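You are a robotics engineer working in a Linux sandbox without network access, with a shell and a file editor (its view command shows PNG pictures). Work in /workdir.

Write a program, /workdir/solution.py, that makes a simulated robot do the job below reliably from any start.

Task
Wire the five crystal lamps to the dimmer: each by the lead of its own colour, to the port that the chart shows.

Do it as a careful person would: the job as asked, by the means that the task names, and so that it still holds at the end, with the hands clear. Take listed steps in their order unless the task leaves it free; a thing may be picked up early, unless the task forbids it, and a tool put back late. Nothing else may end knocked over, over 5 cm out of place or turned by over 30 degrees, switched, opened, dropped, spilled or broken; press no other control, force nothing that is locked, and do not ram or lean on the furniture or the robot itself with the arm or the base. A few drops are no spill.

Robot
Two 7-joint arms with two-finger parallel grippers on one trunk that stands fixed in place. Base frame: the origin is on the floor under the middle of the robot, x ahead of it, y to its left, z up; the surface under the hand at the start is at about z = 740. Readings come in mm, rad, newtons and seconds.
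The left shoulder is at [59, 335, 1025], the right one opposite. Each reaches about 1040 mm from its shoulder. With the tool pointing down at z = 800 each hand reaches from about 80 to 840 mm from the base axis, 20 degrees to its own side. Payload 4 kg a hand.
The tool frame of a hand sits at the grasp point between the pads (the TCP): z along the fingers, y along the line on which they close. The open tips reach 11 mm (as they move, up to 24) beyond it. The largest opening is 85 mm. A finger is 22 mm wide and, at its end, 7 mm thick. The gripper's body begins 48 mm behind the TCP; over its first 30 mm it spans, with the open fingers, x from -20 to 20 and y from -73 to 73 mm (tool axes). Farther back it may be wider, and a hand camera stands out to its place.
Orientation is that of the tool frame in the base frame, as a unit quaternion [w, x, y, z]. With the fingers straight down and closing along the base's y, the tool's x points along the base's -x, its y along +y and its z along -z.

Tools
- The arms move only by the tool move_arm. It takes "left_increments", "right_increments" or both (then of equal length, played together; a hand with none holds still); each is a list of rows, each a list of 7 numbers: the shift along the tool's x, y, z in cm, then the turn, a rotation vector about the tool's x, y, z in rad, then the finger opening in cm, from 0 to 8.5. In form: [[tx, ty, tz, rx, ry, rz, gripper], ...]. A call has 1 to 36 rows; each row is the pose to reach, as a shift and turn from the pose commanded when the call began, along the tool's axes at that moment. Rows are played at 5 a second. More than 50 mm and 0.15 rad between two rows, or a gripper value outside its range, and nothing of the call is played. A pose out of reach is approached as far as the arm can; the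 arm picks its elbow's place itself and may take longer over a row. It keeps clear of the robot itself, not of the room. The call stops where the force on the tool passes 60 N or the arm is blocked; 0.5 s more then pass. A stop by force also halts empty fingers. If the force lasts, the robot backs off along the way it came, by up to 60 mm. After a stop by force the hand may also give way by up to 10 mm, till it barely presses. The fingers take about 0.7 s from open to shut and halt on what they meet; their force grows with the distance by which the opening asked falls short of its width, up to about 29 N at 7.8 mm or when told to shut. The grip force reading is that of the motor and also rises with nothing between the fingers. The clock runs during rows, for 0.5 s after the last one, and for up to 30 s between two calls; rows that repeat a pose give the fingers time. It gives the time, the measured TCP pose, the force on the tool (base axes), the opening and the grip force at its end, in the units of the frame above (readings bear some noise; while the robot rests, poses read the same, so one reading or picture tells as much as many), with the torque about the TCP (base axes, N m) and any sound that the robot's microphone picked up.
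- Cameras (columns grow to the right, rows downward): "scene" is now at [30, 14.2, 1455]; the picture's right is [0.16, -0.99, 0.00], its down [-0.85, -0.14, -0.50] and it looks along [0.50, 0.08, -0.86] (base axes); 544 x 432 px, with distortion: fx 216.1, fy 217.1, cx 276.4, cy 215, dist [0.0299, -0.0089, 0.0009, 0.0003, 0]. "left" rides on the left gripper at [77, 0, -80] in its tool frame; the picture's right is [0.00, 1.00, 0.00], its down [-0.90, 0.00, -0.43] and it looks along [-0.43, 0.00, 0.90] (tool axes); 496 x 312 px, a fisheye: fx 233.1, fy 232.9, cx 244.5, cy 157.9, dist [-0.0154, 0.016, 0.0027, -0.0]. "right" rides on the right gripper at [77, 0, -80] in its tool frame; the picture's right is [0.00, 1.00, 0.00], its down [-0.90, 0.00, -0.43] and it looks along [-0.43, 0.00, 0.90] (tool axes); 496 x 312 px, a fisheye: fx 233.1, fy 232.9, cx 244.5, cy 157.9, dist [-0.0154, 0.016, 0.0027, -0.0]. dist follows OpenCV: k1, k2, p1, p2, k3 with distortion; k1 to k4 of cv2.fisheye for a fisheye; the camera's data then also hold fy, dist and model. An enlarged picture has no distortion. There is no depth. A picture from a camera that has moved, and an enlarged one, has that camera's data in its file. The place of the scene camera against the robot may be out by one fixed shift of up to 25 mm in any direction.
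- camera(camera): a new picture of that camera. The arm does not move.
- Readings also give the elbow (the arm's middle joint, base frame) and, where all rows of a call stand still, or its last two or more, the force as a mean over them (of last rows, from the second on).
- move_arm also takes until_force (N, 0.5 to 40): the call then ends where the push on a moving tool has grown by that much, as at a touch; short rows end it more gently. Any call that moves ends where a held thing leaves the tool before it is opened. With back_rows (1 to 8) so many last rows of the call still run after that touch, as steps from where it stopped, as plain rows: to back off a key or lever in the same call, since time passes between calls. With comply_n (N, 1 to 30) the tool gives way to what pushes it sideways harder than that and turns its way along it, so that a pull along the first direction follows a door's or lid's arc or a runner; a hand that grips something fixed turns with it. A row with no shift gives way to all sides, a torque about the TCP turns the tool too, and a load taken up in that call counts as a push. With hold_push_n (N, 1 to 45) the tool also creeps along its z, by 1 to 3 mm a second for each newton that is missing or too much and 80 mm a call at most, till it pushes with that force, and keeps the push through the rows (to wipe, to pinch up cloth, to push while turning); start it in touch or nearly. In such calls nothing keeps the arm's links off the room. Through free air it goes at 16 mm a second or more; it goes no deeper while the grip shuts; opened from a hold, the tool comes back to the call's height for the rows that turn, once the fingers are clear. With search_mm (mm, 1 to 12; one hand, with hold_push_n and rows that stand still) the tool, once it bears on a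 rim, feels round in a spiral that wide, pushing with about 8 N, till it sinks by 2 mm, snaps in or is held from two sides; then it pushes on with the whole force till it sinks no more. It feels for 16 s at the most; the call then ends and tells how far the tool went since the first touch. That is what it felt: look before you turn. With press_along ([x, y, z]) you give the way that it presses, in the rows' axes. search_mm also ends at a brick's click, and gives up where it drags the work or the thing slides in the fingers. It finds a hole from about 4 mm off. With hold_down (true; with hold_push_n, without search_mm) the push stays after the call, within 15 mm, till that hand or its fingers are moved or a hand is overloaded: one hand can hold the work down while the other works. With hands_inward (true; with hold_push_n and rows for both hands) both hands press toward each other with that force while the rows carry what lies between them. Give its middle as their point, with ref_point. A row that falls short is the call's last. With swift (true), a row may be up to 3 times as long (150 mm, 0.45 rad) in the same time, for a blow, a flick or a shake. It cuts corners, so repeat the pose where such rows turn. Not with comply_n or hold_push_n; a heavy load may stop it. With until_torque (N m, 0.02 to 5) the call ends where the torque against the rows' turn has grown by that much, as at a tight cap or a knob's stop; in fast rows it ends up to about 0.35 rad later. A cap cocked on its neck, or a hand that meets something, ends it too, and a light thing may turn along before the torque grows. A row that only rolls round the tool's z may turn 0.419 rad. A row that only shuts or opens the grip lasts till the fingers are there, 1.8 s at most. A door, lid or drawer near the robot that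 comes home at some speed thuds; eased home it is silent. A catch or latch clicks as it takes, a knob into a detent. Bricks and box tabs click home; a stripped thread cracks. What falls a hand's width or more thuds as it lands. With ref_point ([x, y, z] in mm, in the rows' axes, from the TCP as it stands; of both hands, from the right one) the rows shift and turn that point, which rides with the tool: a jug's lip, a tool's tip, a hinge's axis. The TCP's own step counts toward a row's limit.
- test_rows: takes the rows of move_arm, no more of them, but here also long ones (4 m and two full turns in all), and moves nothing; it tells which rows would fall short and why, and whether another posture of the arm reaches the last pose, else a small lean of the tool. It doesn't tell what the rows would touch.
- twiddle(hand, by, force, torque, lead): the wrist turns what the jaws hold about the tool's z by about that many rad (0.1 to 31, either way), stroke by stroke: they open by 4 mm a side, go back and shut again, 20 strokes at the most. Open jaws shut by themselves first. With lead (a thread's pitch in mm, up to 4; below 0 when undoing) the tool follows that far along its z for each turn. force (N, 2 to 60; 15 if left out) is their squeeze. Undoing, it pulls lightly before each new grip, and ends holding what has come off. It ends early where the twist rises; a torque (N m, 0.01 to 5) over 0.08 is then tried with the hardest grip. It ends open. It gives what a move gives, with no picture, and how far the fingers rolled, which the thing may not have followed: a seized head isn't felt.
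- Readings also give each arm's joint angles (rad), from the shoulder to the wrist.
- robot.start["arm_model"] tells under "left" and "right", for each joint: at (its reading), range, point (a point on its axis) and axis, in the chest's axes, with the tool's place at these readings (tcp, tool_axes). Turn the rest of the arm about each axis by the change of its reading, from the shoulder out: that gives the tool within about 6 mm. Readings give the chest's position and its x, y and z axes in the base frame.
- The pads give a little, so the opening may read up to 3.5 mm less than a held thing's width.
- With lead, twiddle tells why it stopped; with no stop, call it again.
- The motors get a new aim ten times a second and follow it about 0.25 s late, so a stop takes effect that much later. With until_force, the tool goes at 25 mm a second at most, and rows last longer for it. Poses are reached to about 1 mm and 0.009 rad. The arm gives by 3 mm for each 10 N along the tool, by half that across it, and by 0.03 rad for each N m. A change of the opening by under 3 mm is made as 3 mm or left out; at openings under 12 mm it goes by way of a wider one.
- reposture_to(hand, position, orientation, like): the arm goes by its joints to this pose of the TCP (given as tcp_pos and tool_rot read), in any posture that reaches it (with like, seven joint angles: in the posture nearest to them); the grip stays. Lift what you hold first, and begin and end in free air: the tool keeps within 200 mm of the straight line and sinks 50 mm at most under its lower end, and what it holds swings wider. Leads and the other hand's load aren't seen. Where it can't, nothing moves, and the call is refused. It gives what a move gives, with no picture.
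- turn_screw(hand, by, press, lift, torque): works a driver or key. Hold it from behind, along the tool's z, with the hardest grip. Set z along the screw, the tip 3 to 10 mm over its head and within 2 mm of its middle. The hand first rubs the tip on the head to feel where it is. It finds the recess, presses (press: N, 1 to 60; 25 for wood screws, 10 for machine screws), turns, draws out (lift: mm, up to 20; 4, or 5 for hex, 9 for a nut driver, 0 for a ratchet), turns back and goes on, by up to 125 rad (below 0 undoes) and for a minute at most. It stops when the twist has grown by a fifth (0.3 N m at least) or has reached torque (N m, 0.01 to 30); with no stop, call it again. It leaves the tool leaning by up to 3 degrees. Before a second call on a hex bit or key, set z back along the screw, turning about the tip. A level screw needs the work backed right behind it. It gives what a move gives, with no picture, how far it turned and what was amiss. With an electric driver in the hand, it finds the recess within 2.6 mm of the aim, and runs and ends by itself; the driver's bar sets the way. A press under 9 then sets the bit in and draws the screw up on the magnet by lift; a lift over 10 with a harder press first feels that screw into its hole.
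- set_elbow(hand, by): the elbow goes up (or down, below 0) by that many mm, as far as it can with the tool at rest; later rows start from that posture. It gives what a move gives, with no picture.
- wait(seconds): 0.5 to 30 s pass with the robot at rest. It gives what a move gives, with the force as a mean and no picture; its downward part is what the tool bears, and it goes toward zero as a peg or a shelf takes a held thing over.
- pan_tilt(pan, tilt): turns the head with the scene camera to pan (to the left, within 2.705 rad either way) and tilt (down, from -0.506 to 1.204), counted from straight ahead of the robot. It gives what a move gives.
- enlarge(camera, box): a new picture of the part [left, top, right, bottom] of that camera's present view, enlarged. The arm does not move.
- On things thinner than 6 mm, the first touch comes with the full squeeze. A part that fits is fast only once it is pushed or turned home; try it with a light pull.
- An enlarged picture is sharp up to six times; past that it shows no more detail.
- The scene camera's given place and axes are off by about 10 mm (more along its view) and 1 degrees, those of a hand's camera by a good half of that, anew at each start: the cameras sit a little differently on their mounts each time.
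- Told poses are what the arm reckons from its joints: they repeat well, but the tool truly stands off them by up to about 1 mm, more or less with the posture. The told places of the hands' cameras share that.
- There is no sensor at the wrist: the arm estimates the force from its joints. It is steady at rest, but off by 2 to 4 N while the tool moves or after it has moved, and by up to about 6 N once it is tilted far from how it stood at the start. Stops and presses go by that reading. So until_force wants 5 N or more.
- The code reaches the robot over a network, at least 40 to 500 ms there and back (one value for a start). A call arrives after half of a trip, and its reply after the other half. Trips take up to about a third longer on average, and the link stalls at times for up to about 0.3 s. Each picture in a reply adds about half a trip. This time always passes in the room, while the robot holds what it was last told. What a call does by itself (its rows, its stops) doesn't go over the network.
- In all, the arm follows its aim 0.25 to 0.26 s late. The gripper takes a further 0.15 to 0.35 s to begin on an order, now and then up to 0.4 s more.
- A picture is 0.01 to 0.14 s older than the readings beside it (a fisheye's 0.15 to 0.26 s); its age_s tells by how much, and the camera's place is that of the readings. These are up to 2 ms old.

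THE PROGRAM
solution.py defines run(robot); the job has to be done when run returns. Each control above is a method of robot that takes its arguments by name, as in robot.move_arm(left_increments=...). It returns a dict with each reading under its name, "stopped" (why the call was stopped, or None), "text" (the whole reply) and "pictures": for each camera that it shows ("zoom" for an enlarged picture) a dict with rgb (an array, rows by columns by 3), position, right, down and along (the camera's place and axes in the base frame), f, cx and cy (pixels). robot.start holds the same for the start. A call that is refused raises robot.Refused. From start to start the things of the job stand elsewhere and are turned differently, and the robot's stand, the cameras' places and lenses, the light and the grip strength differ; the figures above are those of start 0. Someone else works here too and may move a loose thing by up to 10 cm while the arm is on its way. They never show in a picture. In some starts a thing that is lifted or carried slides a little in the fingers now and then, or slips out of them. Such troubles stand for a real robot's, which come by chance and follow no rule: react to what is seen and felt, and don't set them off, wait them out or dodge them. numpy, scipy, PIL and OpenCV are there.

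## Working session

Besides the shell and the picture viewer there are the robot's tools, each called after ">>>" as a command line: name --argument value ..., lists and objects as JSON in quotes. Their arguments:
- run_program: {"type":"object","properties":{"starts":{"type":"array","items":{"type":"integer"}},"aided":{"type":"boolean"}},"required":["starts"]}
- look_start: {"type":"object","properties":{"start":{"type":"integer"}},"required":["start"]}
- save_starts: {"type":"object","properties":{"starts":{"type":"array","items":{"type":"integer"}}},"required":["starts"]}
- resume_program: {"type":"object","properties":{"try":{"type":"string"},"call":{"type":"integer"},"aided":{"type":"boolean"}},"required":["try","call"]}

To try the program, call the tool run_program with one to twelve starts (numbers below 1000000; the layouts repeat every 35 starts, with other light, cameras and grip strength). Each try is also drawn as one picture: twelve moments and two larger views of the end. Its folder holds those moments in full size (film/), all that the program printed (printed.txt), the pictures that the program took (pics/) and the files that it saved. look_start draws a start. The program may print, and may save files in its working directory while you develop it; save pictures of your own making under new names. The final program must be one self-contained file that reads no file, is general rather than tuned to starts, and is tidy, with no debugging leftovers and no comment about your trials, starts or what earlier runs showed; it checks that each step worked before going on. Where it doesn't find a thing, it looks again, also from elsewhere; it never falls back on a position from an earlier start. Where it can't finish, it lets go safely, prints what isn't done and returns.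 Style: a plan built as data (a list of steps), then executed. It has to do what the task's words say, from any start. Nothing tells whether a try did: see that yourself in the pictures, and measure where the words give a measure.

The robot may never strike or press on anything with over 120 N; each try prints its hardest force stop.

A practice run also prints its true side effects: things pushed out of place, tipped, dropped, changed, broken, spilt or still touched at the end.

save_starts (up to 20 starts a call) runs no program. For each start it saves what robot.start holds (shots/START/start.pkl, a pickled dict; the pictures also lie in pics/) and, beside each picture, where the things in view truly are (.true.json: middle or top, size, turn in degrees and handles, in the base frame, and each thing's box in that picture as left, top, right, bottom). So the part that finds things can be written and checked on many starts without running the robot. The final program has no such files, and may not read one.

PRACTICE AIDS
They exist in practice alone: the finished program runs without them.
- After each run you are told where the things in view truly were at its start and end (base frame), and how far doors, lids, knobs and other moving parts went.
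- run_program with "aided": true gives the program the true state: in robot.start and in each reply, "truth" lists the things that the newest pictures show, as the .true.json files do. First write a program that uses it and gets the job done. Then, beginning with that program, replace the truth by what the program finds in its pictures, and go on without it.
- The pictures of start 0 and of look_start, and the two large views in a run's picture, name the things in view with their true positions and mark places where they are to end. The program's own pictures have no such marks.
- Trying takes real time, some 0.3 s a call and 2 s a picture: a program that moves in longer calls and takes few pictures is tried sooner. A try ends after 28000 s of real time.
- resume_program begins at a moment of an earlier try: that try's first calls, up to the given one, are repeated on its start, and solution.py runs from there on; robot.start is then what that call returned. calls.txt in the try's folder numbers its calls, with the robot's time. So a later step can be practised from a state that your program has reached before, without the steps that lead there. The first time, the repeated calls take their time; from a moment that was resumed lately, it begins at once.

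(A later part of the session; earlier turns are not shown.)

```bash
cd /workdir; cat src/a_head.py src/b_rig.py src/f_hand.py
```

```text
"""Wire five crystal lamps to a dimmer, each by the lead of its colour, to the port on the chart.

The head camera reads the chart and keeps track of the leads. The hand cameras, calibrated on the
dimmer's ports, measure sockets and plugs. Lengths are in mm, angles in rad, in the base frame.
"""
import re
from contextlib import contextmanager, suppress
from dataclasses import dataclass, replace
from functools import partial
from itertools import combinations, islice, permutations, product

import cv2
import numpy as np
from scipy import ndimage, sparse
from scipy.optimize import least_squares, linear_sum_assignment, minimize
from scipy.sparse.csgraph import dijkstra
from scipy.spatial import cKDTree
from scipy.spatial.transform import Rotation

HANDS = ("left", "right")
SIDE = {"left": 1, "right": -1}
OTHER = {"left": "right", "right": "left"}
UP = np.array([0.0, 0.0, 1.0])
WRIST, REACH = 310.0, 718.0          # the wrist behind the TCP, and its reach from the shoulder
FINGERTIP, FINGER_WIDTH = 23.7, 22.0
SEAM = (FINGER_WIDTH / 2, 0.0, 3.0)   # where the shut pads meet, on the camera's side (tool axes)
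TILTS = (0.1, 0.17, 0.26, 0.34)      # the more upright the hand, the better it holds a plug
HOVER = 90.0                         # how far above a plug the hand looks at it
CAGE = 19.0                          # an opening that frees a plug, but does not let it roll away
BEARING = 6.5                        # bearing down harder than this tips a plug in the fingers
SNAG_FORCE = 9.0                     # a lead that pulls harder than this has caught on something

# The things of the job.
TABLE = 740.0
SOCKET_Z = TABLE + 30.0
DIMMER_TOP = TABLE + 68.0
PORTS = (1, 2, 3, 4, 5)
PORT_PITCH = 36.0
PLUG_RADIUS = 6.8
PLUG_Z = TABLE + PLUG_RADIUS
BODY, PIN, CONE = 31.0, 9.0, 10.0
SEATED = 16.0                        # from a socket's face to the middle of a plug that is home
LEAD = 545.0                         # the length of a lead with its plugs
COLOURS = ("purple", "orange", "blue", "white", "green")
HUES = {"purple": (0.45, 0.89), "orange": (0.72, -0.69), "blue": (-0.62, 0.78), "green": (-0.68, -0.73)}


class Trouble(Exception):
    """A step did not come off; it may be tried again after a fresh look."""


# ---------------------------------------------------------------------------------- geometry

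def heading(yaw):
    return np.array([np.cos(yaw), np.sin(yaw), 0.0])


def leftward(yaw):
    return np.array([-np.sin(yaw), np.cos(yaw), 0.0])


def wrap(angle):
    return (angle + np.pi) % (2 * np.pi) - np.pi


def at_height(point, z):
    return np.array([point[0], point[1], z])


def flat_distance(a, b):
    return float(np.hypot(a[0] - b[0], a[1] - b[1]))


def tool_axes(yaw=0.0, tilt=0.0, roll=0.0):
    """Fingers down and tilted toward the heading yaw, the camera behind them, rolled about that heading."""
    return Rotation.from_euler("ZXY", [yaw, roll, np.pi - tilt]).as_matrix()


def shifted(pose, shift):
    return pose[0] + shift, pose[1]


def between(start, poses, step):
    """Poses at short, even steps on the straight way from start through these poses."""
    path, (position, axes) = [], start
    for goal, goal_axes in poses:
        turn = Rotation.from_matrix(axes.T @ goal_axes).as_rotvec()
        count = int(max(1, np.ceil(np.linalg.norm(goal - position) / step), np.ceil(np.linalg.norm(turn) / 0.13)))
        for share in np.arange(1, count + 1) / count:
            path.append((position + share * (goal - position), axes @ Rotation.from_rotvec(share * turn).as_matrix()))
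        position, axes = path[-1]
    return path


def sample(image, uv):
    """Bilinear values of a one-channel image at pixel places (..., 2); zero outside."""
    return ndimage.map_coordinates(image, [uv[..., 1], uv[..., 0]], order=1, cval=0.0)


class Shot:
    """A picture without distortion. `fix` corrects the told camera pose: a shift and a turn, in its axes."""

    def __init__(self, picture, fix):
        self.rgb = np.asarray(picture["rgb"])
        self.f = float(picture["f"])
        self.centre = np.array([picture["cx"], picture["cy"]], float)
        self.told = told_pose(picture)
        self.correct(fix)

    def correct(self, fix):
        self.position, self.axes = corrected(self.told, fix)
        return self

    def project(self, points):
        v = (np.asarray(points, float) - self.position) @ self.axes
        return v[..., :2] / np.maximum(v[..., 2:], 1.0) * self.f + self.centre

    def hit(self, uv, z):
        """Where the rays through these pixels meet the level z."""
        xy = (np.asarray(uv, float) - self.centre) / self.f
        ray = np.concatenate([xy, np.ones_like(xy[..., :1])], -1) @ self.axes.T
        return self.position + ray * (z - self.position[2]) / ray[..., 2:]

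    def scale(self, point):
        """Pixels for each mm at this point."""
        return self.f / float((point - self.position) @ self.axes[:, 2])

    def warp(self, points):
        """The picture's colours at a grid of points, and which of these it shows."""
        uv = self.project(points).astype(np.float32)
        height, width = self.rgb.shape[:2]
        shown = (uv > 1).all(-1) & (uv[..., 0] < width - 2) & (uv[..., 1] < height - 2)
        return cv2.remap(self.rgb, uv, None, cv2.INTER_LINEAR, borderMode=cv2.BORDER_REPLICATE), shown


def told_pose(picture):
    axes = np.array([picture["right"], picture["down"], picture["along"]], float).T
    return np.array(picture["position"], float), axes


def corrected(pose, fix):
    position, axes = pose
    return position + axes @ fix[:3], axes @ Rotation.from_rotvec(fix[3:]).as_matrix()


# ---------------------------------------------------------------------------------- the robot

class Rig:
    """Moves to poses in the base frame, and aimed pictures."""

    def __init__(self, robot):
        self.robot = robot
        self.reading = robot.start
        self.lens = robot.start["pictures"]
        self.aim = {hand: self.pose(hand) for hand in HANDS}
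        self.opening = {hand: self.width(hand) for hand in HANDS}
        self.fix = {camera: np.zeros(6) for camera in HANDS + ("scene",)}
        self.head = told_pose(self.lens["scene"])
        self.mount, self.shoulder = {}, {}
        self.heard = set()
        chest = np.array(robot.start["chest position"])
        for hand in HANDS:
            (tcp, tool), (position, axes) = self.pose(hand), told_pose(self.lens[hand])
            self.mount[hand] = tool.T @ (position - tcp), tool.T @ axes
            self.shoulder[hand] = chest + robot.start["arm_model"][hand]["point"][1]

    def pose(self, hand):
        w, x, y, z = self.reading[hand + "_tool_rot"]
        return np.array(self.reading[hand + "_tcp_pos"], float), Rotation.from_quat([x, y, z, w]).as_matrix()

    def width(self, hand):
        return self.reading[hand + "_gripper_width"]

    def force(self, hand):
        return np.array(self.reading[hand + "_force"], float)

    def overreach(self, hand, position, axes):
        """By how much the wrist would lie beyond the arm's comfortable reach."""
        return float(np.linalg.norm(position - WRIST * axes[:, 2] - self.shoulder[hand])) - REACH

    def twist_room(self, hand, position, axes):
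        """How far the hand could still turn about the upright at this pose; below zero, it is out of range."""
        (x, y, _), across = position - self.shoulder[hand], axes[:, 1]
        twist = 1.3 + wrap(SIDE[hand] * (np.arctan2(-across[0], across[1]) - np.arctan2(y, x)) - 1.3)
        slack = -self.overreach(hand, position, axes)
        return min(twist + min(0.75, 0.11 + 0.0025 * slack), min(3.1, 0.9 + 0.022 * slack) - twist)

    def reaches(self, hand, pose, twist=0.0):
        return self.overreach(hand, *pose) <= 0 and self.twist_room(hand, *pose) > twist

    def balls(self, hand, poses, opening):
        """Centres and radii of balls that enclose the hand, its camera and its forearm at all these poses."""
        half, centres = opening / 2, []
        balls = np.array([(0, s * (half + y), z, r) for s in (1, -1) for y, z, r in ((2, 12, 11), (9, -15, 14))]
                         + [(0, s * (0.4 * half + 30), -45, 22) for s in (1, -1)]
                         + [(77, 0, -90, 28), (0, 0, -85, 42), (0, 0, -130, 46), (0, 0, -190, 52),
                            (0, 0, -250, 56), (0, 0, -WRIST, 58)])
        for position, axes in poses:
            points = position + balls[:, :3] @ axes.T
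            forearm = self.shoulder[hand] + 400 * UP - points[-1]
            centres += [points, points[-1] + np.outer((70, 140), forearm / np.linalg.norm(forearm))]
        return np.concatenate(centres), np.tile(np.r_[balls[:, 3], 50, 50], len(poses))

    def within_reach(self, hand, position, axes):
        """This position, drawn in toward the shoulder as far as needed."""
        position = np.array(position, float)
        while self.overreach(hand, position, axes) > 0:
            inward = at_height(self.shoulder[hand] - position, 0.0)
            position += 5 * inward / np.linalg.norm(inward)
        return position

    def move(self, hand, *poses, opening=None, step=45.0, rest=0, **options):
        """Go straight through these poses, (position, axes) each. Returns the reply of the last call."""
        if opening is not None:
            self.opening[hand] = opening
        path = between(self.aim[hand], poses or [self.aim[hand]], step)
        path += path[-1:] * rest
        while path:
            part, path = path[:30], path[30:]
            origin, frame = self.aim[hand]
            grip = float(np.clip(self.opening[hand], 0, 85)) / 10
            rows = [[*(frame.T @ (p - origin) / 10).tolist(),
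                     *Rotation.from_matrix(frame.T @ r).as_rotvec().tolist(), grip] for p, r in part]
            self.reading = self.robot.move_arm(**{hand + "_increments": rows}, **options)
            self.heard.update(re.findall(r"\b(snap|pop)\b", self.reading["text"]))
            self.aim[hand] = self.pose(hand) if self.reading["stopped"] else part[-1]
            if self.reading["stopped"]:
                break
        return self.reading

    def travel(self, hand, *poses, **options):
        """A move through free air, which has to arrive."""
        for _ in range(3):
            reply = self.move(hand, *poses, **options)
            if reply["stopped"]:
                raise Trouble(f"the {hand} hand was stopped: {reply['stopped']}")
            (position, axes), (goal, goal_axes) = self.pose(hand), self.aim[hand]
            if (np.linalg.norm(position - goal) < 3.5
                    and Rotation.from_matrix(axes.T @ goal_axes).magnitude() < 0.03):
                return
            note("  short", hand, position - goal, self.force(hand), reply["text"][-200:].replace("\n", " "))  #dev
            self.aim[hand], poses = (position, axes), [(goal, goal_axes)]
        raise Trouble(f"the {hand} hand fell short of its pose")

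    def turn_head(self, pan, tilt):
        self.reading = self.robot.pan_tilt(pan=float(pan), tilt=float(tilt))
        self.head = told_pose(self.robot.camera(camera="scene")["pictures"]["scene"])

    def look(self, camera, points):
        """An enlarged picture that takes in these points."""
        pose, lens = self.head, self.lens[camera]
        if camera != "scene":
            (tcp, tool), (offset, axes) = self.pose(camera), self.mount[camera]
            pose = tcp + tool @ offset, tool @ axes
        position, axes = corrected(pose, self.fix[camera])
        v = (np.asarray(points, float) - position) @ axes
        radius = np.maximum(np.hypot(v[:, 0], v[:, 1]), 1e-6)
        spread = radius / v[:, 2] if camera == "scene" else np.arctan2(radius, v[:, 2])
        uv = v[:, :2] * (lens["f"] * spread / radius)[:, None] + [lens["cx"], lens["cy"]]
        size = np.array(lens["rgb"].shape[1::-1])
        low = np.clip(np.floor(uv.min(0)), 0, size - 40)
        high = np.clip(np.ceil(uv.max(0)), low + 40, size)
        reply = self.robot.enlarge(camera=camera, box=[int(n) for n in (*low, *high)])
        return Shot(reply["pictures"]["zoom"], self.fix[camera])


def block(centre, yaw, along, across, height=(0.0, 0.0)):
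    """The corners of a box, given by its spans ahead of, left of and above a point."""
    return np.array([centre + a * heading(yaw) + b * leftward(yaw) + c * UP
                     for a, b, c in product(along, across, height)])



# ---------------------------------------------------------------------------------- gripping and pushing

@dataclass(frozen=True)
class Grip:
    """How a hand takes a plug or a cord: firmly, lightly with its very tips, or by the cord.

    `tilt` and `turn` are the hand's, `rise` is the height of its fingertips over the table, `pitch` tells
    how far the plug's nose pointed down when it was taken, and `roll` turns the hand about the plug's axis.
    """
    hand: str
    tilt: float
    kind: str = "firm"
    turn: float = 0.0
    rise: float = -0.7
    pitch: float = 0.0
    roll: float = 0.0

    @property
    def opening(self):
        return (17.0 if self.kind == "cord" else 23.0) + 25 * abs(np.sin(self.turn))

    @property
    def forward(self):
        return np.cos(self.turn) > 0

    def pose(self, plug):
        axes = tool_axes(plug.yaw + self.turn, self.tilt + self.pitch, self.roll)
        centre = PLUG_RADIUS + BODY / 2 * abs(np.sin(self.pitch))
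        height = FINGERTIP * np.cos(self.tilt) + FINGER_WIDTH / 2 * np.sin(self.tilt) + self.rise - centre
        ahead = 1.0 if self.kind == "firm" else -2.0
        return plug.centre + ahead * plug.axis - height / np.cos(self.tilt) * axes[:, 2], axes

    def among(self, pushers):
        """This grip, rolled like the first of these that has its hand and tilt; None if there is none."""
        return next((replace(self, roll=other.roll) for other in pushers
                     if self.forward and (other.hand, other.tilt) == (self.hand, self.tilt)), None)

    def held(self, position, axes):
        """The plug that this grip holds when the hand is at this pose."""
        plug = Plug(np.zeros(3), heading(np.arctan2(-axes[0, 1], axes[1, 1]) - self.turn))
        return replace(plug, centre=position - self.pose(plug)[0])


@dataclass
class End:
    """One end of a connection: the lead's colour, and the dimmer's port or, with None, the lamp."""
    colour: str
    port: int = None
    plugged: bool = False            # the plug sits in the socket
    home: bool = False               # and it was heard to snap

    def __str__(self):
        return f"the {self.colour} lead in " + (f"port {self.port}" if self.port else "its lamp")


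class Push:
    """Moves of a hand with a plug in the axes of a socket: ahead, left and up from where the plug is at `seat`.

    The arm gives by about 0.6 mm for each newton, so how far it lags behind its aim tells how hard it pushes.
    """

    def __init__(self, rig, grip, seat):
        self.rig, self.hand, self.frame = rig, grip.hand, seat.frame
        self.origin, self.nose = grip.pose(seat), seat.centre + SEATED * seat.axis
        self.unloaded = self.frame @ rig.force(self.hand)

    @property
    def snapped(self):
        return "snap" in self.rig.heard

    @property
    def place(self):
        return self.frame @ (self.rig.pose(self.hand)[0] - self.origin[0])

    @property
    def depth(self):
        return float(self.place[0])

    @property
    def load(self):
        return self.frame @ self.rig.force(self.hand) - self.unloaded

    def through(self, *points, nod=0.0):
        turn = Rotation.from_rotvec(nod * self.frame[1]).as_matrix()
        origin = self.nose + turn @ (self.origin[0] - self.nose), turn @ self.origin[1]
        reply = self.rig.move(self.hand, *[shifted(origin, np.array(point) @ self.frame) for point in points])
        note("   to", np.array(points[-1], float), self.place, self.load, "SNAP" * self.snapped)  #dev
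        if reply["stopped"]:
            raise Trouble(f"the push was stopped: {reply['stopped']}")

    def touch(self, up):
        """Creep ahead until the pin bears lightly. Returns the depth at which it does."""
        self.through((-17, 0, up), (-13, 0, up))
        self.unloaded = self.frame @ self.rig.force(self.hand)
        for aim in np.arange(-8.0, 7.0, 1.5):
            self.through((aim, 0, up))
            if self.snapped or aim - self.depth > 2.0:
                return self.depth
        raise Trouble("the pin met nothing")

    def enter(self, up):
        """Circle the pin under a light push. Returns the depth of the socket's mouth if the pin sinks in."""
        mouth = self.touch(up)
        if not self.snapped:
            spiral = np.column_stack([np.linspace(2.5, 6.5, 16), np.tile(circle(4.5, 8), (2, 1))])
            self.through(*spiral + [mouth, 0, up + 0.5], (mouth + 6.5, 0, up + 0.3))
        return mouth if self.snapped or self.depth > mouth + 1.0 else None

    def press(self, aim, up, bearing, thrust):
        """Push with up to 16 N step by step, then thrust: under a slow, hard push a plug creeps in the fingers.

        Bearing down with up to `bearing` N keeps a lamp, which no hand holds, from sliding.
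        """
        left, bear, deepest = 0.0, 0.0, self.depth + 8
        while not self.snapped and aim - self.depth < 9 and self.depth < deepest:
            back, aside, lift = self.load
            bear = np.clip(0.9 * (-back - 4), 0, bearing)
            aim, left, up = aim + 1.3, left + 0.5 * aside, up - np.clip(0.7 * (bear - lift), -2, 3)
            self.through((aim, left, up), nod=0.0025 * bear)
        if thrust and not self.snapped:
            self.through((aim + thrust, left, up - 0.15 * bear), nod=0.0025 * bear)
        self.ease()

    def ease(self):
        """Take the load off the plug."""
        self.rig.move(self.hand, shifted(self.rig.pose(self.hand), -self.frame[0]), rest=1)

    def sticks(self):
        """Whether the plug resists a light pull."""
        place = self.place
        self.through(place - [6.5, 0, 0])
        stuck = place[0] - self.depth < 2.5
        self.through(place if stuck else place - [20, 0, 0])
        return stuck
```

```bash
cd /workdir; cat src/g_scene.py src/dev.py; cat build.sh
```

```text
# ---------------------------------------------------------------------------------- the workplace

def resting(hand):
    """The pose in which a hand is out of the head camera's view."""
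    return np.array([380.0, 480.0 * SIDE[hand], 1030.0]), tool_axes(0.75 * SIDE[hand])


class Workplace:
    """Where the dimmer and the lamps stand, which plugs are home, and how the hands get about between them."""

    def __init__(self, robot):
        self.rig = Rig(robot)
        self.dimmer, self.pattern, self.lamps, self.ends = None, None, {}, []

    # -- room to move

    @property
    def fixtures(self):
        return [fixture for fixture in (self.dimmer, *self.lamps.values()) if fixture]

    def fixture(self, end):
        return self.dimmer if end.port else self.lamps[end.colour]

    def seat(self, end, back=0.0):
        """The plug of this end when it is home, or so far back from there."""
        fixture = self.fixture(end)
        axis = heading(fixture.yaw)
        return Plug(fixture.socket(end.port or 3) - (SEATED + back) * axis, axis)

    def clearance(self, hand, poses, opening, skip=None, beside=()):
        """The least gap between a hand at these poses and the dimmer, the lamps and the plugs in them.

        `skip` is a fixture to leave out, and `beside` are poses of the other hand to keep clear of as well.
        """
        centres, radii = self.rig.balls(hand, poses, opening)
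        balls = [(self.seat(end, back).centre, PLUG_RADIUS) for end in self.ends for back in (-5, 10, 22)
                 if end.plugged and self.fixture(end) is not skip]
        balls += zip(*self.rig.balls(OTHER[hand], beside, 22)) if beside else []
        gaps = [fixture.distance(centres) for fixture in self.fixtures if fixture is not skip]
        gaps += [np.linalg.norm(centres - centre, axis=1) - radius for centre, radius in balls]
        return min([(gap - radii).min() for gap in gaps], default=100.0)

    def can_take(self, grip, plug, heights=(0.0, HOVER)):
        """Whether the arm reaches this grip's pose at these heights, with its wrist in range and the hand clear."""
        poses = [shifted(grip.pose(plug), height * UP) for height in heights]
        return (all(self.rig.reaches(grip.hand, pose) for pose in poses)
                and self.clearance(grip.hand, poses, grip.opening) > 1)

    def route(self, hand, pose, opening):
        """The shortest way to a pose that keeps clear of things, or else the clearest; and its least gap."""
        rig, start = self.rig, self.rig.aim[hand]
        gap = partial(self.clearance, hand, opening=opening, beside=[rig.aim[OTHER[hand]]])
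        needed, best = min(15, gap([start, pose]) - 1), (-np.inf, None)
        detours = [(-back, 0, 0) for back in (0, 30, 60, 100, 150, 200)] + [(0, 0, 70), (0, 0, 140), (-60, 0, 140)]
        detours += [(-40, 60 * SIDE[hand], up) for up in (40, 140)]
        for pair in sorted(product(detours, repeat=2), key=lambda pair: np.abs(pair).sum(0) @ [1, 2, 2]):
            way = [shifted(end, detour) for end, detour in zip((start, pose), pair) if any(detour)]
            way = [(rig.within_reach(hand, *corner), corner[1]) for corner in way] + [pose]
            best = max(best, (gap(between(start, way, 15)), way), key=lambda option: option[0])
            if best[0] > needed:
                break
        return best[1], best[0]

    def go(self, hand, pose, opening=None, **options):
        way, gap = self.route(hand, pose, max(self.rig.width(hand), opening or 0))
        if gap < 3: note("  TIGHT", hand, gap, len(way))  #dev
        self.rig.travel(hand, *way, opening=opening, **options)

    def carry(self, hand, pose):
        """Go to a pose slowly enough to feel it when a lead catches on something."""
        self.go(hand, pose, until_force=SNAG_FORCE, rest=1)

    def rise(self, hand):
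        """Lift an empty hand out of the leads' reach. If a cord has caught on it, go back down and sidestep."""
        rig, (start, axes) = self.rig, self.rig.aim[hand]
        for step in ([0, 0, 0], [-45, 0, 0], [0, 45, 0], [0, -45, 0], [-90, 0, 0]):
            low = rig.within_reach(hand, at_height(start + step, max(start[2], 825.0)), axes), axes
            high = rig.within_reach(hand, at_height(low[0] - [60, 0, 0], 1000.0), axes), axes
            if any(step) and self.clearance(hand, [low], 30) < 3:
                continue
            if not rig.move(hand, low, high, until_force=SNAG_FORCE + 2)["stopped"]:
                return
            note("  RISE", rig.reading["stopped"][:60], rig.pose(hand)[0], rig.force(hand))  #dev
            position = rig.aim[hand][0]
            rig.move(hand, (at_height(position, max(start[2], position[2] - 80)), axes), until_force=2 * SNAG_FORCE)
        raise Trouble(f"a cord has caught on the {hand} hand")

    def park(self, *hands):
        for hand in hands or HANDS:
            if self.pattern is not None and self.rig.aim[hand][0][2] < 980:
                self.rise(hand)
            if np.linalg.norm(self.rig.aim[hand][0] - resting(hand)[0]) > 5:
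                self.go(hand, resting(hand), opening=30.0)

    # -- holding the dimmer

    def holding_pose(self, hand, port, beside):
        """Where this hand best presses on the dimmer's top: near the push, clear of the lamps and the other hand."""
        options = []
        for ahead, aside, twist, tilt, lean in product((35, 55, 75), range(0, 121, 30), (0, 0.4, 0.8),
                                                       (0.15, 0.3, 0.45), (0, 0.2, 0.4)):
            left = np.clip((3 - port) * PORT_PITCH + SIDE[hand] * aside, -80, 80)
            spot = at_height(self.dimmer.centre + [ahead, left, 0] @ self.dimmer.frame, DIMMER_TOP)
            x, y, _ = spot - self.rig.shoulder[hand]
            axes = tool_axes(np.arctan2(y, x) + SIDE[hand] * twist, tilt, -SIDE[hand] * lean)
            pose = spot - FINGERTIP * axes[:, 2] + abs(axes[2, :2]) @ [FINGER_WIDTH / 2, 7] * UP, axes
            poses = [pose, shifted(pose, 25 * UP)]
            if self.rig.reaches(hand, poses[1]):
                gap = self.clearance(hand, poses, 0, self.dimmer, beside)
                cost = abs(left - (3 - port) * PORT_PITCH) + 100 * np.hypot(tilt, lean) + 20 * twist
                options += [(cost + 4 * max(0, 25 - gap), pose, (gap, ahead, left, twist, tilt, lean))] if gap > 10 else []
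        note("  holder", hand, port, min(options, key=lambda option: option[0], default=(0, None, None))[::2])  #dev
        return min(options, key=lambda option: option[0], default=(0, None))[1]

    @contextmanager
    def steadied(self, end, grip):
        """While the block runs, the free hand presses the dimmer onto the table. Yields whether it does."""
        rig, hand, held = self.rig, OTHER[grip.hand], False
        pose = end.port and self.holding_pose(hand, end.port, [rig.aim[grip.hand], grip.pose(self.seat(end, -5))])
        if not pose or self.route(hand, shifted(pose, 25 * UP), 30)[1] < 5:
            yield False
            return
        try:
            with suppress(Trouble):
                self.go(hand, shifted(pose, 25 * UP), opening=0.0, rest=1)
                rig.move(hand, shifted(pose, -12 * UP), step=10, until_force=8)
                note("  touched", rig.pose(hand)[0] - pose[0], rig.force(hand))  #dev
                if rig.reading["stopped"] and abs(rig.pose(hand)[0][2] - pose[0][2]) < 6:
                    rig.move(hand, shifted(rig.aim[hand], -11 * UP), step=3, rest=1)
                    held = rig.force(hand)[2] > 12
            note("  HELD", held, rig.pose(hand)[0] - pose[0], rig.force(hand))  #dev
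            yield held
        finally:
            position, axes = rig.pose(hand)
            rig.move(hand, (at_height(position, max(position[2], pose[0][2] + 25)), axes))
            self.go(hand, resting(hand), opening=0.0)

    # -- looking with the head

    def tiles(self, along, height=0.0):
        """Three enlarged pictures that together show a strip of the table, the middle one first."""
        self.park()
        x, y, _ = self.dimmer.centre if self.dimmer else (680.0, 0.0, 0.0)
        return [self.rig.look("scene", block(np.array([x, y + aside, TABLE]), 0, along, (-210, 210), (0, height)))
                for aside in (0, 400, -400)]

    def row_tiles(self):
        return self.tiles((-210, 260), 120.0)

    def survey(self):
        """Find the dimmer and the lamps."""
        for pan, tilt in ((0, 0.95), (0.12, 0.85), (-0.12, 1.05), (0, 0.75)):
            self.park()
            self.rig.turn_head(pan, tilt)
            shots = self.row_tiles()
            rough = find_dimmer(shots)
            if rough is None:
                continue
            self.dimmer = refine_dimmer(shots, rough)
            self.lamps = find_lamps(shots, self.dimmer)
            note("survey", self.dimmer, self.lamps)  #dev
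            if len(self.lamps) == len(COLOURS):
                return
        raise Trouble("the dimmer and the five lamps were not all found")

    def study_chart(self):
        """Read from the chart which port each lead belongs in."""
        for width, top in ((300, 400), (450, 480), (220, 360)):
            centre = at_height(self.dimmer.centre, TABLE) + [170, 0, 0]
            chart = read_chart(self.rig.look("scene", block(centre, 0, (-100, 100), (-width, width), (30, top))))
            if chart:
                self.ends = [End(colour, port) for colour in COLOURS for port in (chart[colour], None)]
                return
        raise Trouble("the chart could not be read")

    def track(self, shots):
        """Take note of a dimmer or a lamp that has been moved, and of plugs that have come out."""
        seen = follow_dimmer(shots, self.dimmer, self.pattern)
        if seen is None:
            raise Trouble("the dimmer was not found again")
        if flat_distance(seen.centre, self.dimmer.centre) > 7 or abs(seen.yaw - self.dimmer.yaw) > 0.12:
            note("MOVED dimmer", self.dimmer, seen)  #dev
            self.dimmer = seen
        for end in self.ends:
            plugged = end.plugged and shows_plug(shots, self.seat(end), end.colour)
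            if not end.port and not (plugged and end.colour in HUES):
                plugged = not self.lamps[end.colour].shows_hole(shots)
                if plugged and not (end.plugged and end.colour == "white"):
                    seen = find_lamps(shots, self.dimmer, [end.colour]).get(end.colour)
                    note("MOVED?", end.colour, self.lamps[end.colour], seen)  #dev
                    if seen and flat_distance(seen.centre, self.lamps[end.colour].centre) < 160:
                        self.lamps[end.colour], plugged = seen, False
            if end.plugged and not plugged:
                note("UNDONE", str(end))  #dev
                end.plugged = end.home = False
                self.rig.heard.discard("pop")

    def overview(self):
        shots = self.tiles((-360, 240))
        self.track(shots)
        return Table(shots, self.dimmer, self.fixtures)

    # -- looking with a hand

    def viewpoint(self, hand, fixture, yaw, tilt, roll, distance):
        """A pose from which the hand's camera sees this fixture's face, turned, tilted and rolled so."""
        axes = tool_axes(fixture.yaw + yaw, tilt, roll)
        eye = fixture.centre - distance * axes @ [-0.37, 0, 0.93]
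        position = self.rig.within_reach(hand, eye - axes @ self.rig.mount[hand][0], axes)
        while self.clearance(hand, [(position, axes)], 30) < 20:
            position += [-5, 0, 5]
        return position, axes

    def measure_socket(self, hand, fixture, port=3):
        """Place this fixture by one of its sockets, as the hand's camera sees it. Returns whether it did."""
        socket, half = fixture.socket(port), 100 if fixture.is_dimmer else 60
        shot = self.rig.look(hand, block(fixture.centre, fixture.yaw, (-25, 25), (-half, half), (-30, 40)))
        marks = shot.hit(socket_marks(shot, fixture), SOCKET_Z)
        holes = [hole for hole in marks if flat_distance(hole, socket) < (15 if fixture.is_dimmer else 40)]
        if len(holes) != 1:
            note("  NOHOLE", fixture, marks)  #dev
            return False
        offset, face = (3 - port) * PORT_PITCH, ()
        if fixture.is_dimmer:
            free = [end.port for end in self.ends if end.port and not end.plugged]
            steps = (marks - holes[0]) @ fixture.frame[:2].T
            if any(abs(ahead) < 15 and round(port - left / PORT_PITCH) not in free for ahead, left in steps):
                note("  WRONGROW", steps)  #dev
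                return False
            face = (max(-50, -92 - offset), min(50, 92 - offset)), 36
        yaw = face_heading([shot], holes[0], fixture.yaw + np.arange(-0.24, 0.24, 0.006), *face)
        note("  hole", port, fixture.frame @ (holes[0] - socket), np.degrees([fixture.yaw, yaw]), truth(shot, "dimmer" if fixture.is_dimmer else "lamp"))  #dev
        fixture.centre, fixture.yaw = holes[0] - offset * leftward(yaw), yaw
        return True

    # -- calibration

    def calibrate(self, hand):
        """Find how the hand's camera truly sits, from its fingers and several views of the dimmer's rings."""
        rig, sightings, seam, misfit = self.rig, [], None, np.inf
        views = [(0, 0.45, 0, 300), (0, 0.3, 0, 175), (0.6, 0.3, 0, 190), (0, 0.3, 0.4, 195), (0, 0.7, 0, 185),
                 (0, 0.3, -0.4, 195), (-0.6, 0.3, 0, 190), (0, 0.1, 0, 195)]
        for view in views:
            pose = self.viewpoint(hand, self.dimmer, *view)
            if rig.twist_room(hand, *pose) < -0.1:
                continue
            self.go(hand, pose, opening=0.0, rest=1)
            if seam is None:
                rig.move(hand, rest=2)
                tcp, tool = rig.pose(hand)
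                shot = rig.look(hand, tcp + np.array(list(product([11], (-25, 25), (-15, 25)))) @ tool.T)
                seam = shot, (tcp, tool), finger_seam(shot, (tcp, tool))
            spare = 18 if sightings else 70
            shot = rig.look(hand, block(self.dimmer.centre, self.dimmer.yaw, (-spare, spare), (-80 - spare, 80 + spare)))
            marks = socket_marks(shot, self.dimmer)
            dimmer = self.dimmer if sightings else dimmer_from_row(shot, marks)
            if dimmer is None:
                continue
            sightings += [(shot, port, pixel) for port, pixel in match_ports(shot, marks, dimmer, 16)]
            rig.fix[hand], dimmer, misfit = fit_hand_camera(sightings, dimmer, seam)
            for lamp in self.lamps.values():
                lamp.centre = lamp.centre + dimmer.centre - self.dimmer.centre
            self.dimmer = dimmer
        note("cal", hand, len(sightings), misfit, rig.fix[hand], self.dimmer)  #dev
        self.park(hand)
        if len(sightings) < 20 or misfit > 0.6:
            raise Trouble(f"the {hand} camera could not be calibrated")

    def align_head(self):
        """Correct the head camera's pose, so that it sees the ports and the outer lamps where the hands do."""
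        measured = []
        for hand in HANDS:
            colour = max(self.lamps, key=lambda colour: SIDE[hand] * self.lamps[colour].centre[1])
            lamp = self.lamps[colour]
            self.go(hand, self.viewpoint(hand, lamp, -lamp.yaw, 0.45, 0, 200), opening=0.0, rest=1)
            if self.measure_socket(hand, lamp):
                measured.append(colour)
            self.park(hand)
        shots = self.row_tiles()
        rough = find_dimmer(shots)
        if rough is None:
            raise Trouble("the dimmer was not found again")
        seen = refine_dimmer(shots, rough)
        lamps = find_lamps(shots, seen)
        pairs = [(seen.socket(port), self.dimmer.socket(port)) for port in PORTS]
        pairs += 2 * [(lamps[colour].centre, self.lamps[colour].centre) for colour in measured if colour in lamps]
        sighted, true = np.swapaxes(pairs, 0, 1)
        self.rig.fix["scene"] = fit_head_camera(shots[0], shots[0].project(sighted), true)
        lamps = find_lamps([shot.correct(self.rig.fix["scene"]) for shot in shots], self.dimmer)
        self.lamps.update({colour: lamp for colour, lamp in lamps.items() if colour not in measured})
        self.pattern = top_print(shots, self.dimmer)
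        note("head", self.rig.fix["scene"], self.lamps)  #dev

import pickle as _pk, json as _js
_log = {"n": 0, "truth": None, "tag": ""}
def _hook(robot):
    class R:
        start = robot.start; Refused = robot.Refused
        def __getattr__(s, k):
            fn = getattr(robot, k)
            def call(**a):
                r = fn(**a); _log["calls"] = _log.get("calls", 0) + 1; _log["t"] = r.get("time_s", _log.get("t"))
                for line in r["text"].split("\n"):
                    if "heard" in line and line.strip() != "heard: snap": note("   HEARD", line)
                if "truth" in r and k == "enlarge": _log["truth"] = r["truth"]
                return r
            return call
    return R()
_look = Rig.look
def _dlook(self, camera, points):
    import sys
    s = _look(self, camera, points); _log["n"] += 1
    who = sys._getframe(1).f_code.co_name
    s.name = f"s{_log['n']:03d}_{who}_{camera}"; s.truth = _log["truth"]
    _pk.dump(dict(png=cv2.imencode('.png', s.rgb[..., ::-1])[1], f=s.f, centre=s.centre, told=s.told, fix=self.fix[camera].copy(), truth=_log["truth"], camera=camera,
                  pose=None if camera == "scene" else self.pose(camera), call=_log.get("calls"), points=np.array(points), tag=_log["tag"],
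                  width=None if camera == "scene" else self.width(camera)), open(s.name + ".pkl", "wb"))
    return s
Rig.look = _dlook
def _fmt(v):
    if isinstance(v, (Fixture, Plug)): return f"({v.centre[0]:.1f},{v.centre[1]:.1f},{v.centre[2]:.1f}|{np.degrees(v.yaw):.1f})"
    if isinstance(v, Grip): return f"<{v.hand[0]}{v.tilt},{v.kind},y{v.turn:.1f}>"
    if isinstance(v, dict): return " ".join(f"{k}:{_fmt(x)}" for k, x in v.items())
    if isinstance(v, (list, tuple, np.ndarray)): return "[" + " ".join(_fmt(x) for x in v) + "]"
    if isinstance(v, (float, np.floating)): return f"{v:.1f}" if abs(v) >= 1 else f"{v:.3f}" if abs(v) < .05 else f"{v:.2f}"
    return str(v)
def note(*a):
    open("log.txt", "a").write(f"c{_log.get('calls')} s{_log['n']} t{_log.get('t') or 0:.0f} " + " ".join(_fmt(x) for x in a) + "\n")
def truth(shot, name, plug=None):
    T = [t for t in (shot.truth or []) if t["name"].endswith(name + (" plug" if plug else ""))]
    if not T: return ""
    if plug is None: return "T", [(t["name"], t["centre"], t["yaw"] + 90) for t in T]
    t = min(T, key=lambda t: np.linalg.norm(t["centre"] - plug.centre))
    return "T", np.array([plug.axis, leftward(plug.yaw), UP]) @ (t["centre"] - plug.centre), np.degrees(wrap(np.radians(t["yaw"] + 90) - plug.yaw)), t.get("tilt")
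import dataclasses as _dc
def _plain(v):
    if _dc.is_dataclass(v) and not isinstance(v, type): return {"__dc__": type(v).__name__, **{f.name: _plain(getattr(v, f.name)) for f in _dc.fields(v)}}
    if isinstance(v, dict): return {k: _plain(x) for k, x in v.items()}
    if isinstance(v, (list, tuple)): return type(v)(_plain(x) for x in v)
    return v
def _rich(v):
        d = {k: _rich(x) for k, x in v.items() if k != "__dc__"}
        return globals()[v["__dc__"]](**d) if "__dc__" in v else d
    if isinstance(v, (list, tuple)): return type(v)(_rich(x) for x in v)
    return v
def save_state(job, tag=""):
    rig = {k: v for k, v in vars(job.rig).items() if k not in ("robot", "reading", "lens")}
    lens = {c: {k: (np.zeros(np.shape(v), np.uint8) if k == "rgb" else v) for k, v in p.items()} for c, p in job.rig.lens.items()}
    import gzip
    _pk.dump((_plain({k: v for k, v in vars(job).items() if k not in ("rig", "table")}), _plain(rig), lens, dict(_log, truth=None)), gzip.open(f"state_{_log.get('calls', 0)}.gz", "wb"))
    note("STATE", tag)
def restore(robot, run, call):
    import gzip
    j, r, lens, log = _pk.load(gzip.open(f"/workdir/runs/{run}/state_{call}.gz"))
    job = Job.__new__(Job); job.rig = Rig.__new__(Rig); vars(job).update(_rich(j)); vars(job.rig).update(_rich(r))
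    job.rig.robot = _hook(robot); job.rig.reading = robot.start; job.rig.lens = lens; _log.update(log)
    return job
#!/bin/bash
cd /workdir
if [ "$1" = final ]; then cat src/[a-z]_*.py | grep -v '#dev' | sed 's/Job(_hook(robot))/Job(robot)/' > solution.py; else cat src/[a-z]_*.py src/dev.py > solution.py; fi
python3 -c "import ast;ast.parse(open('solution.py').read())" && wc -l solution.py
```

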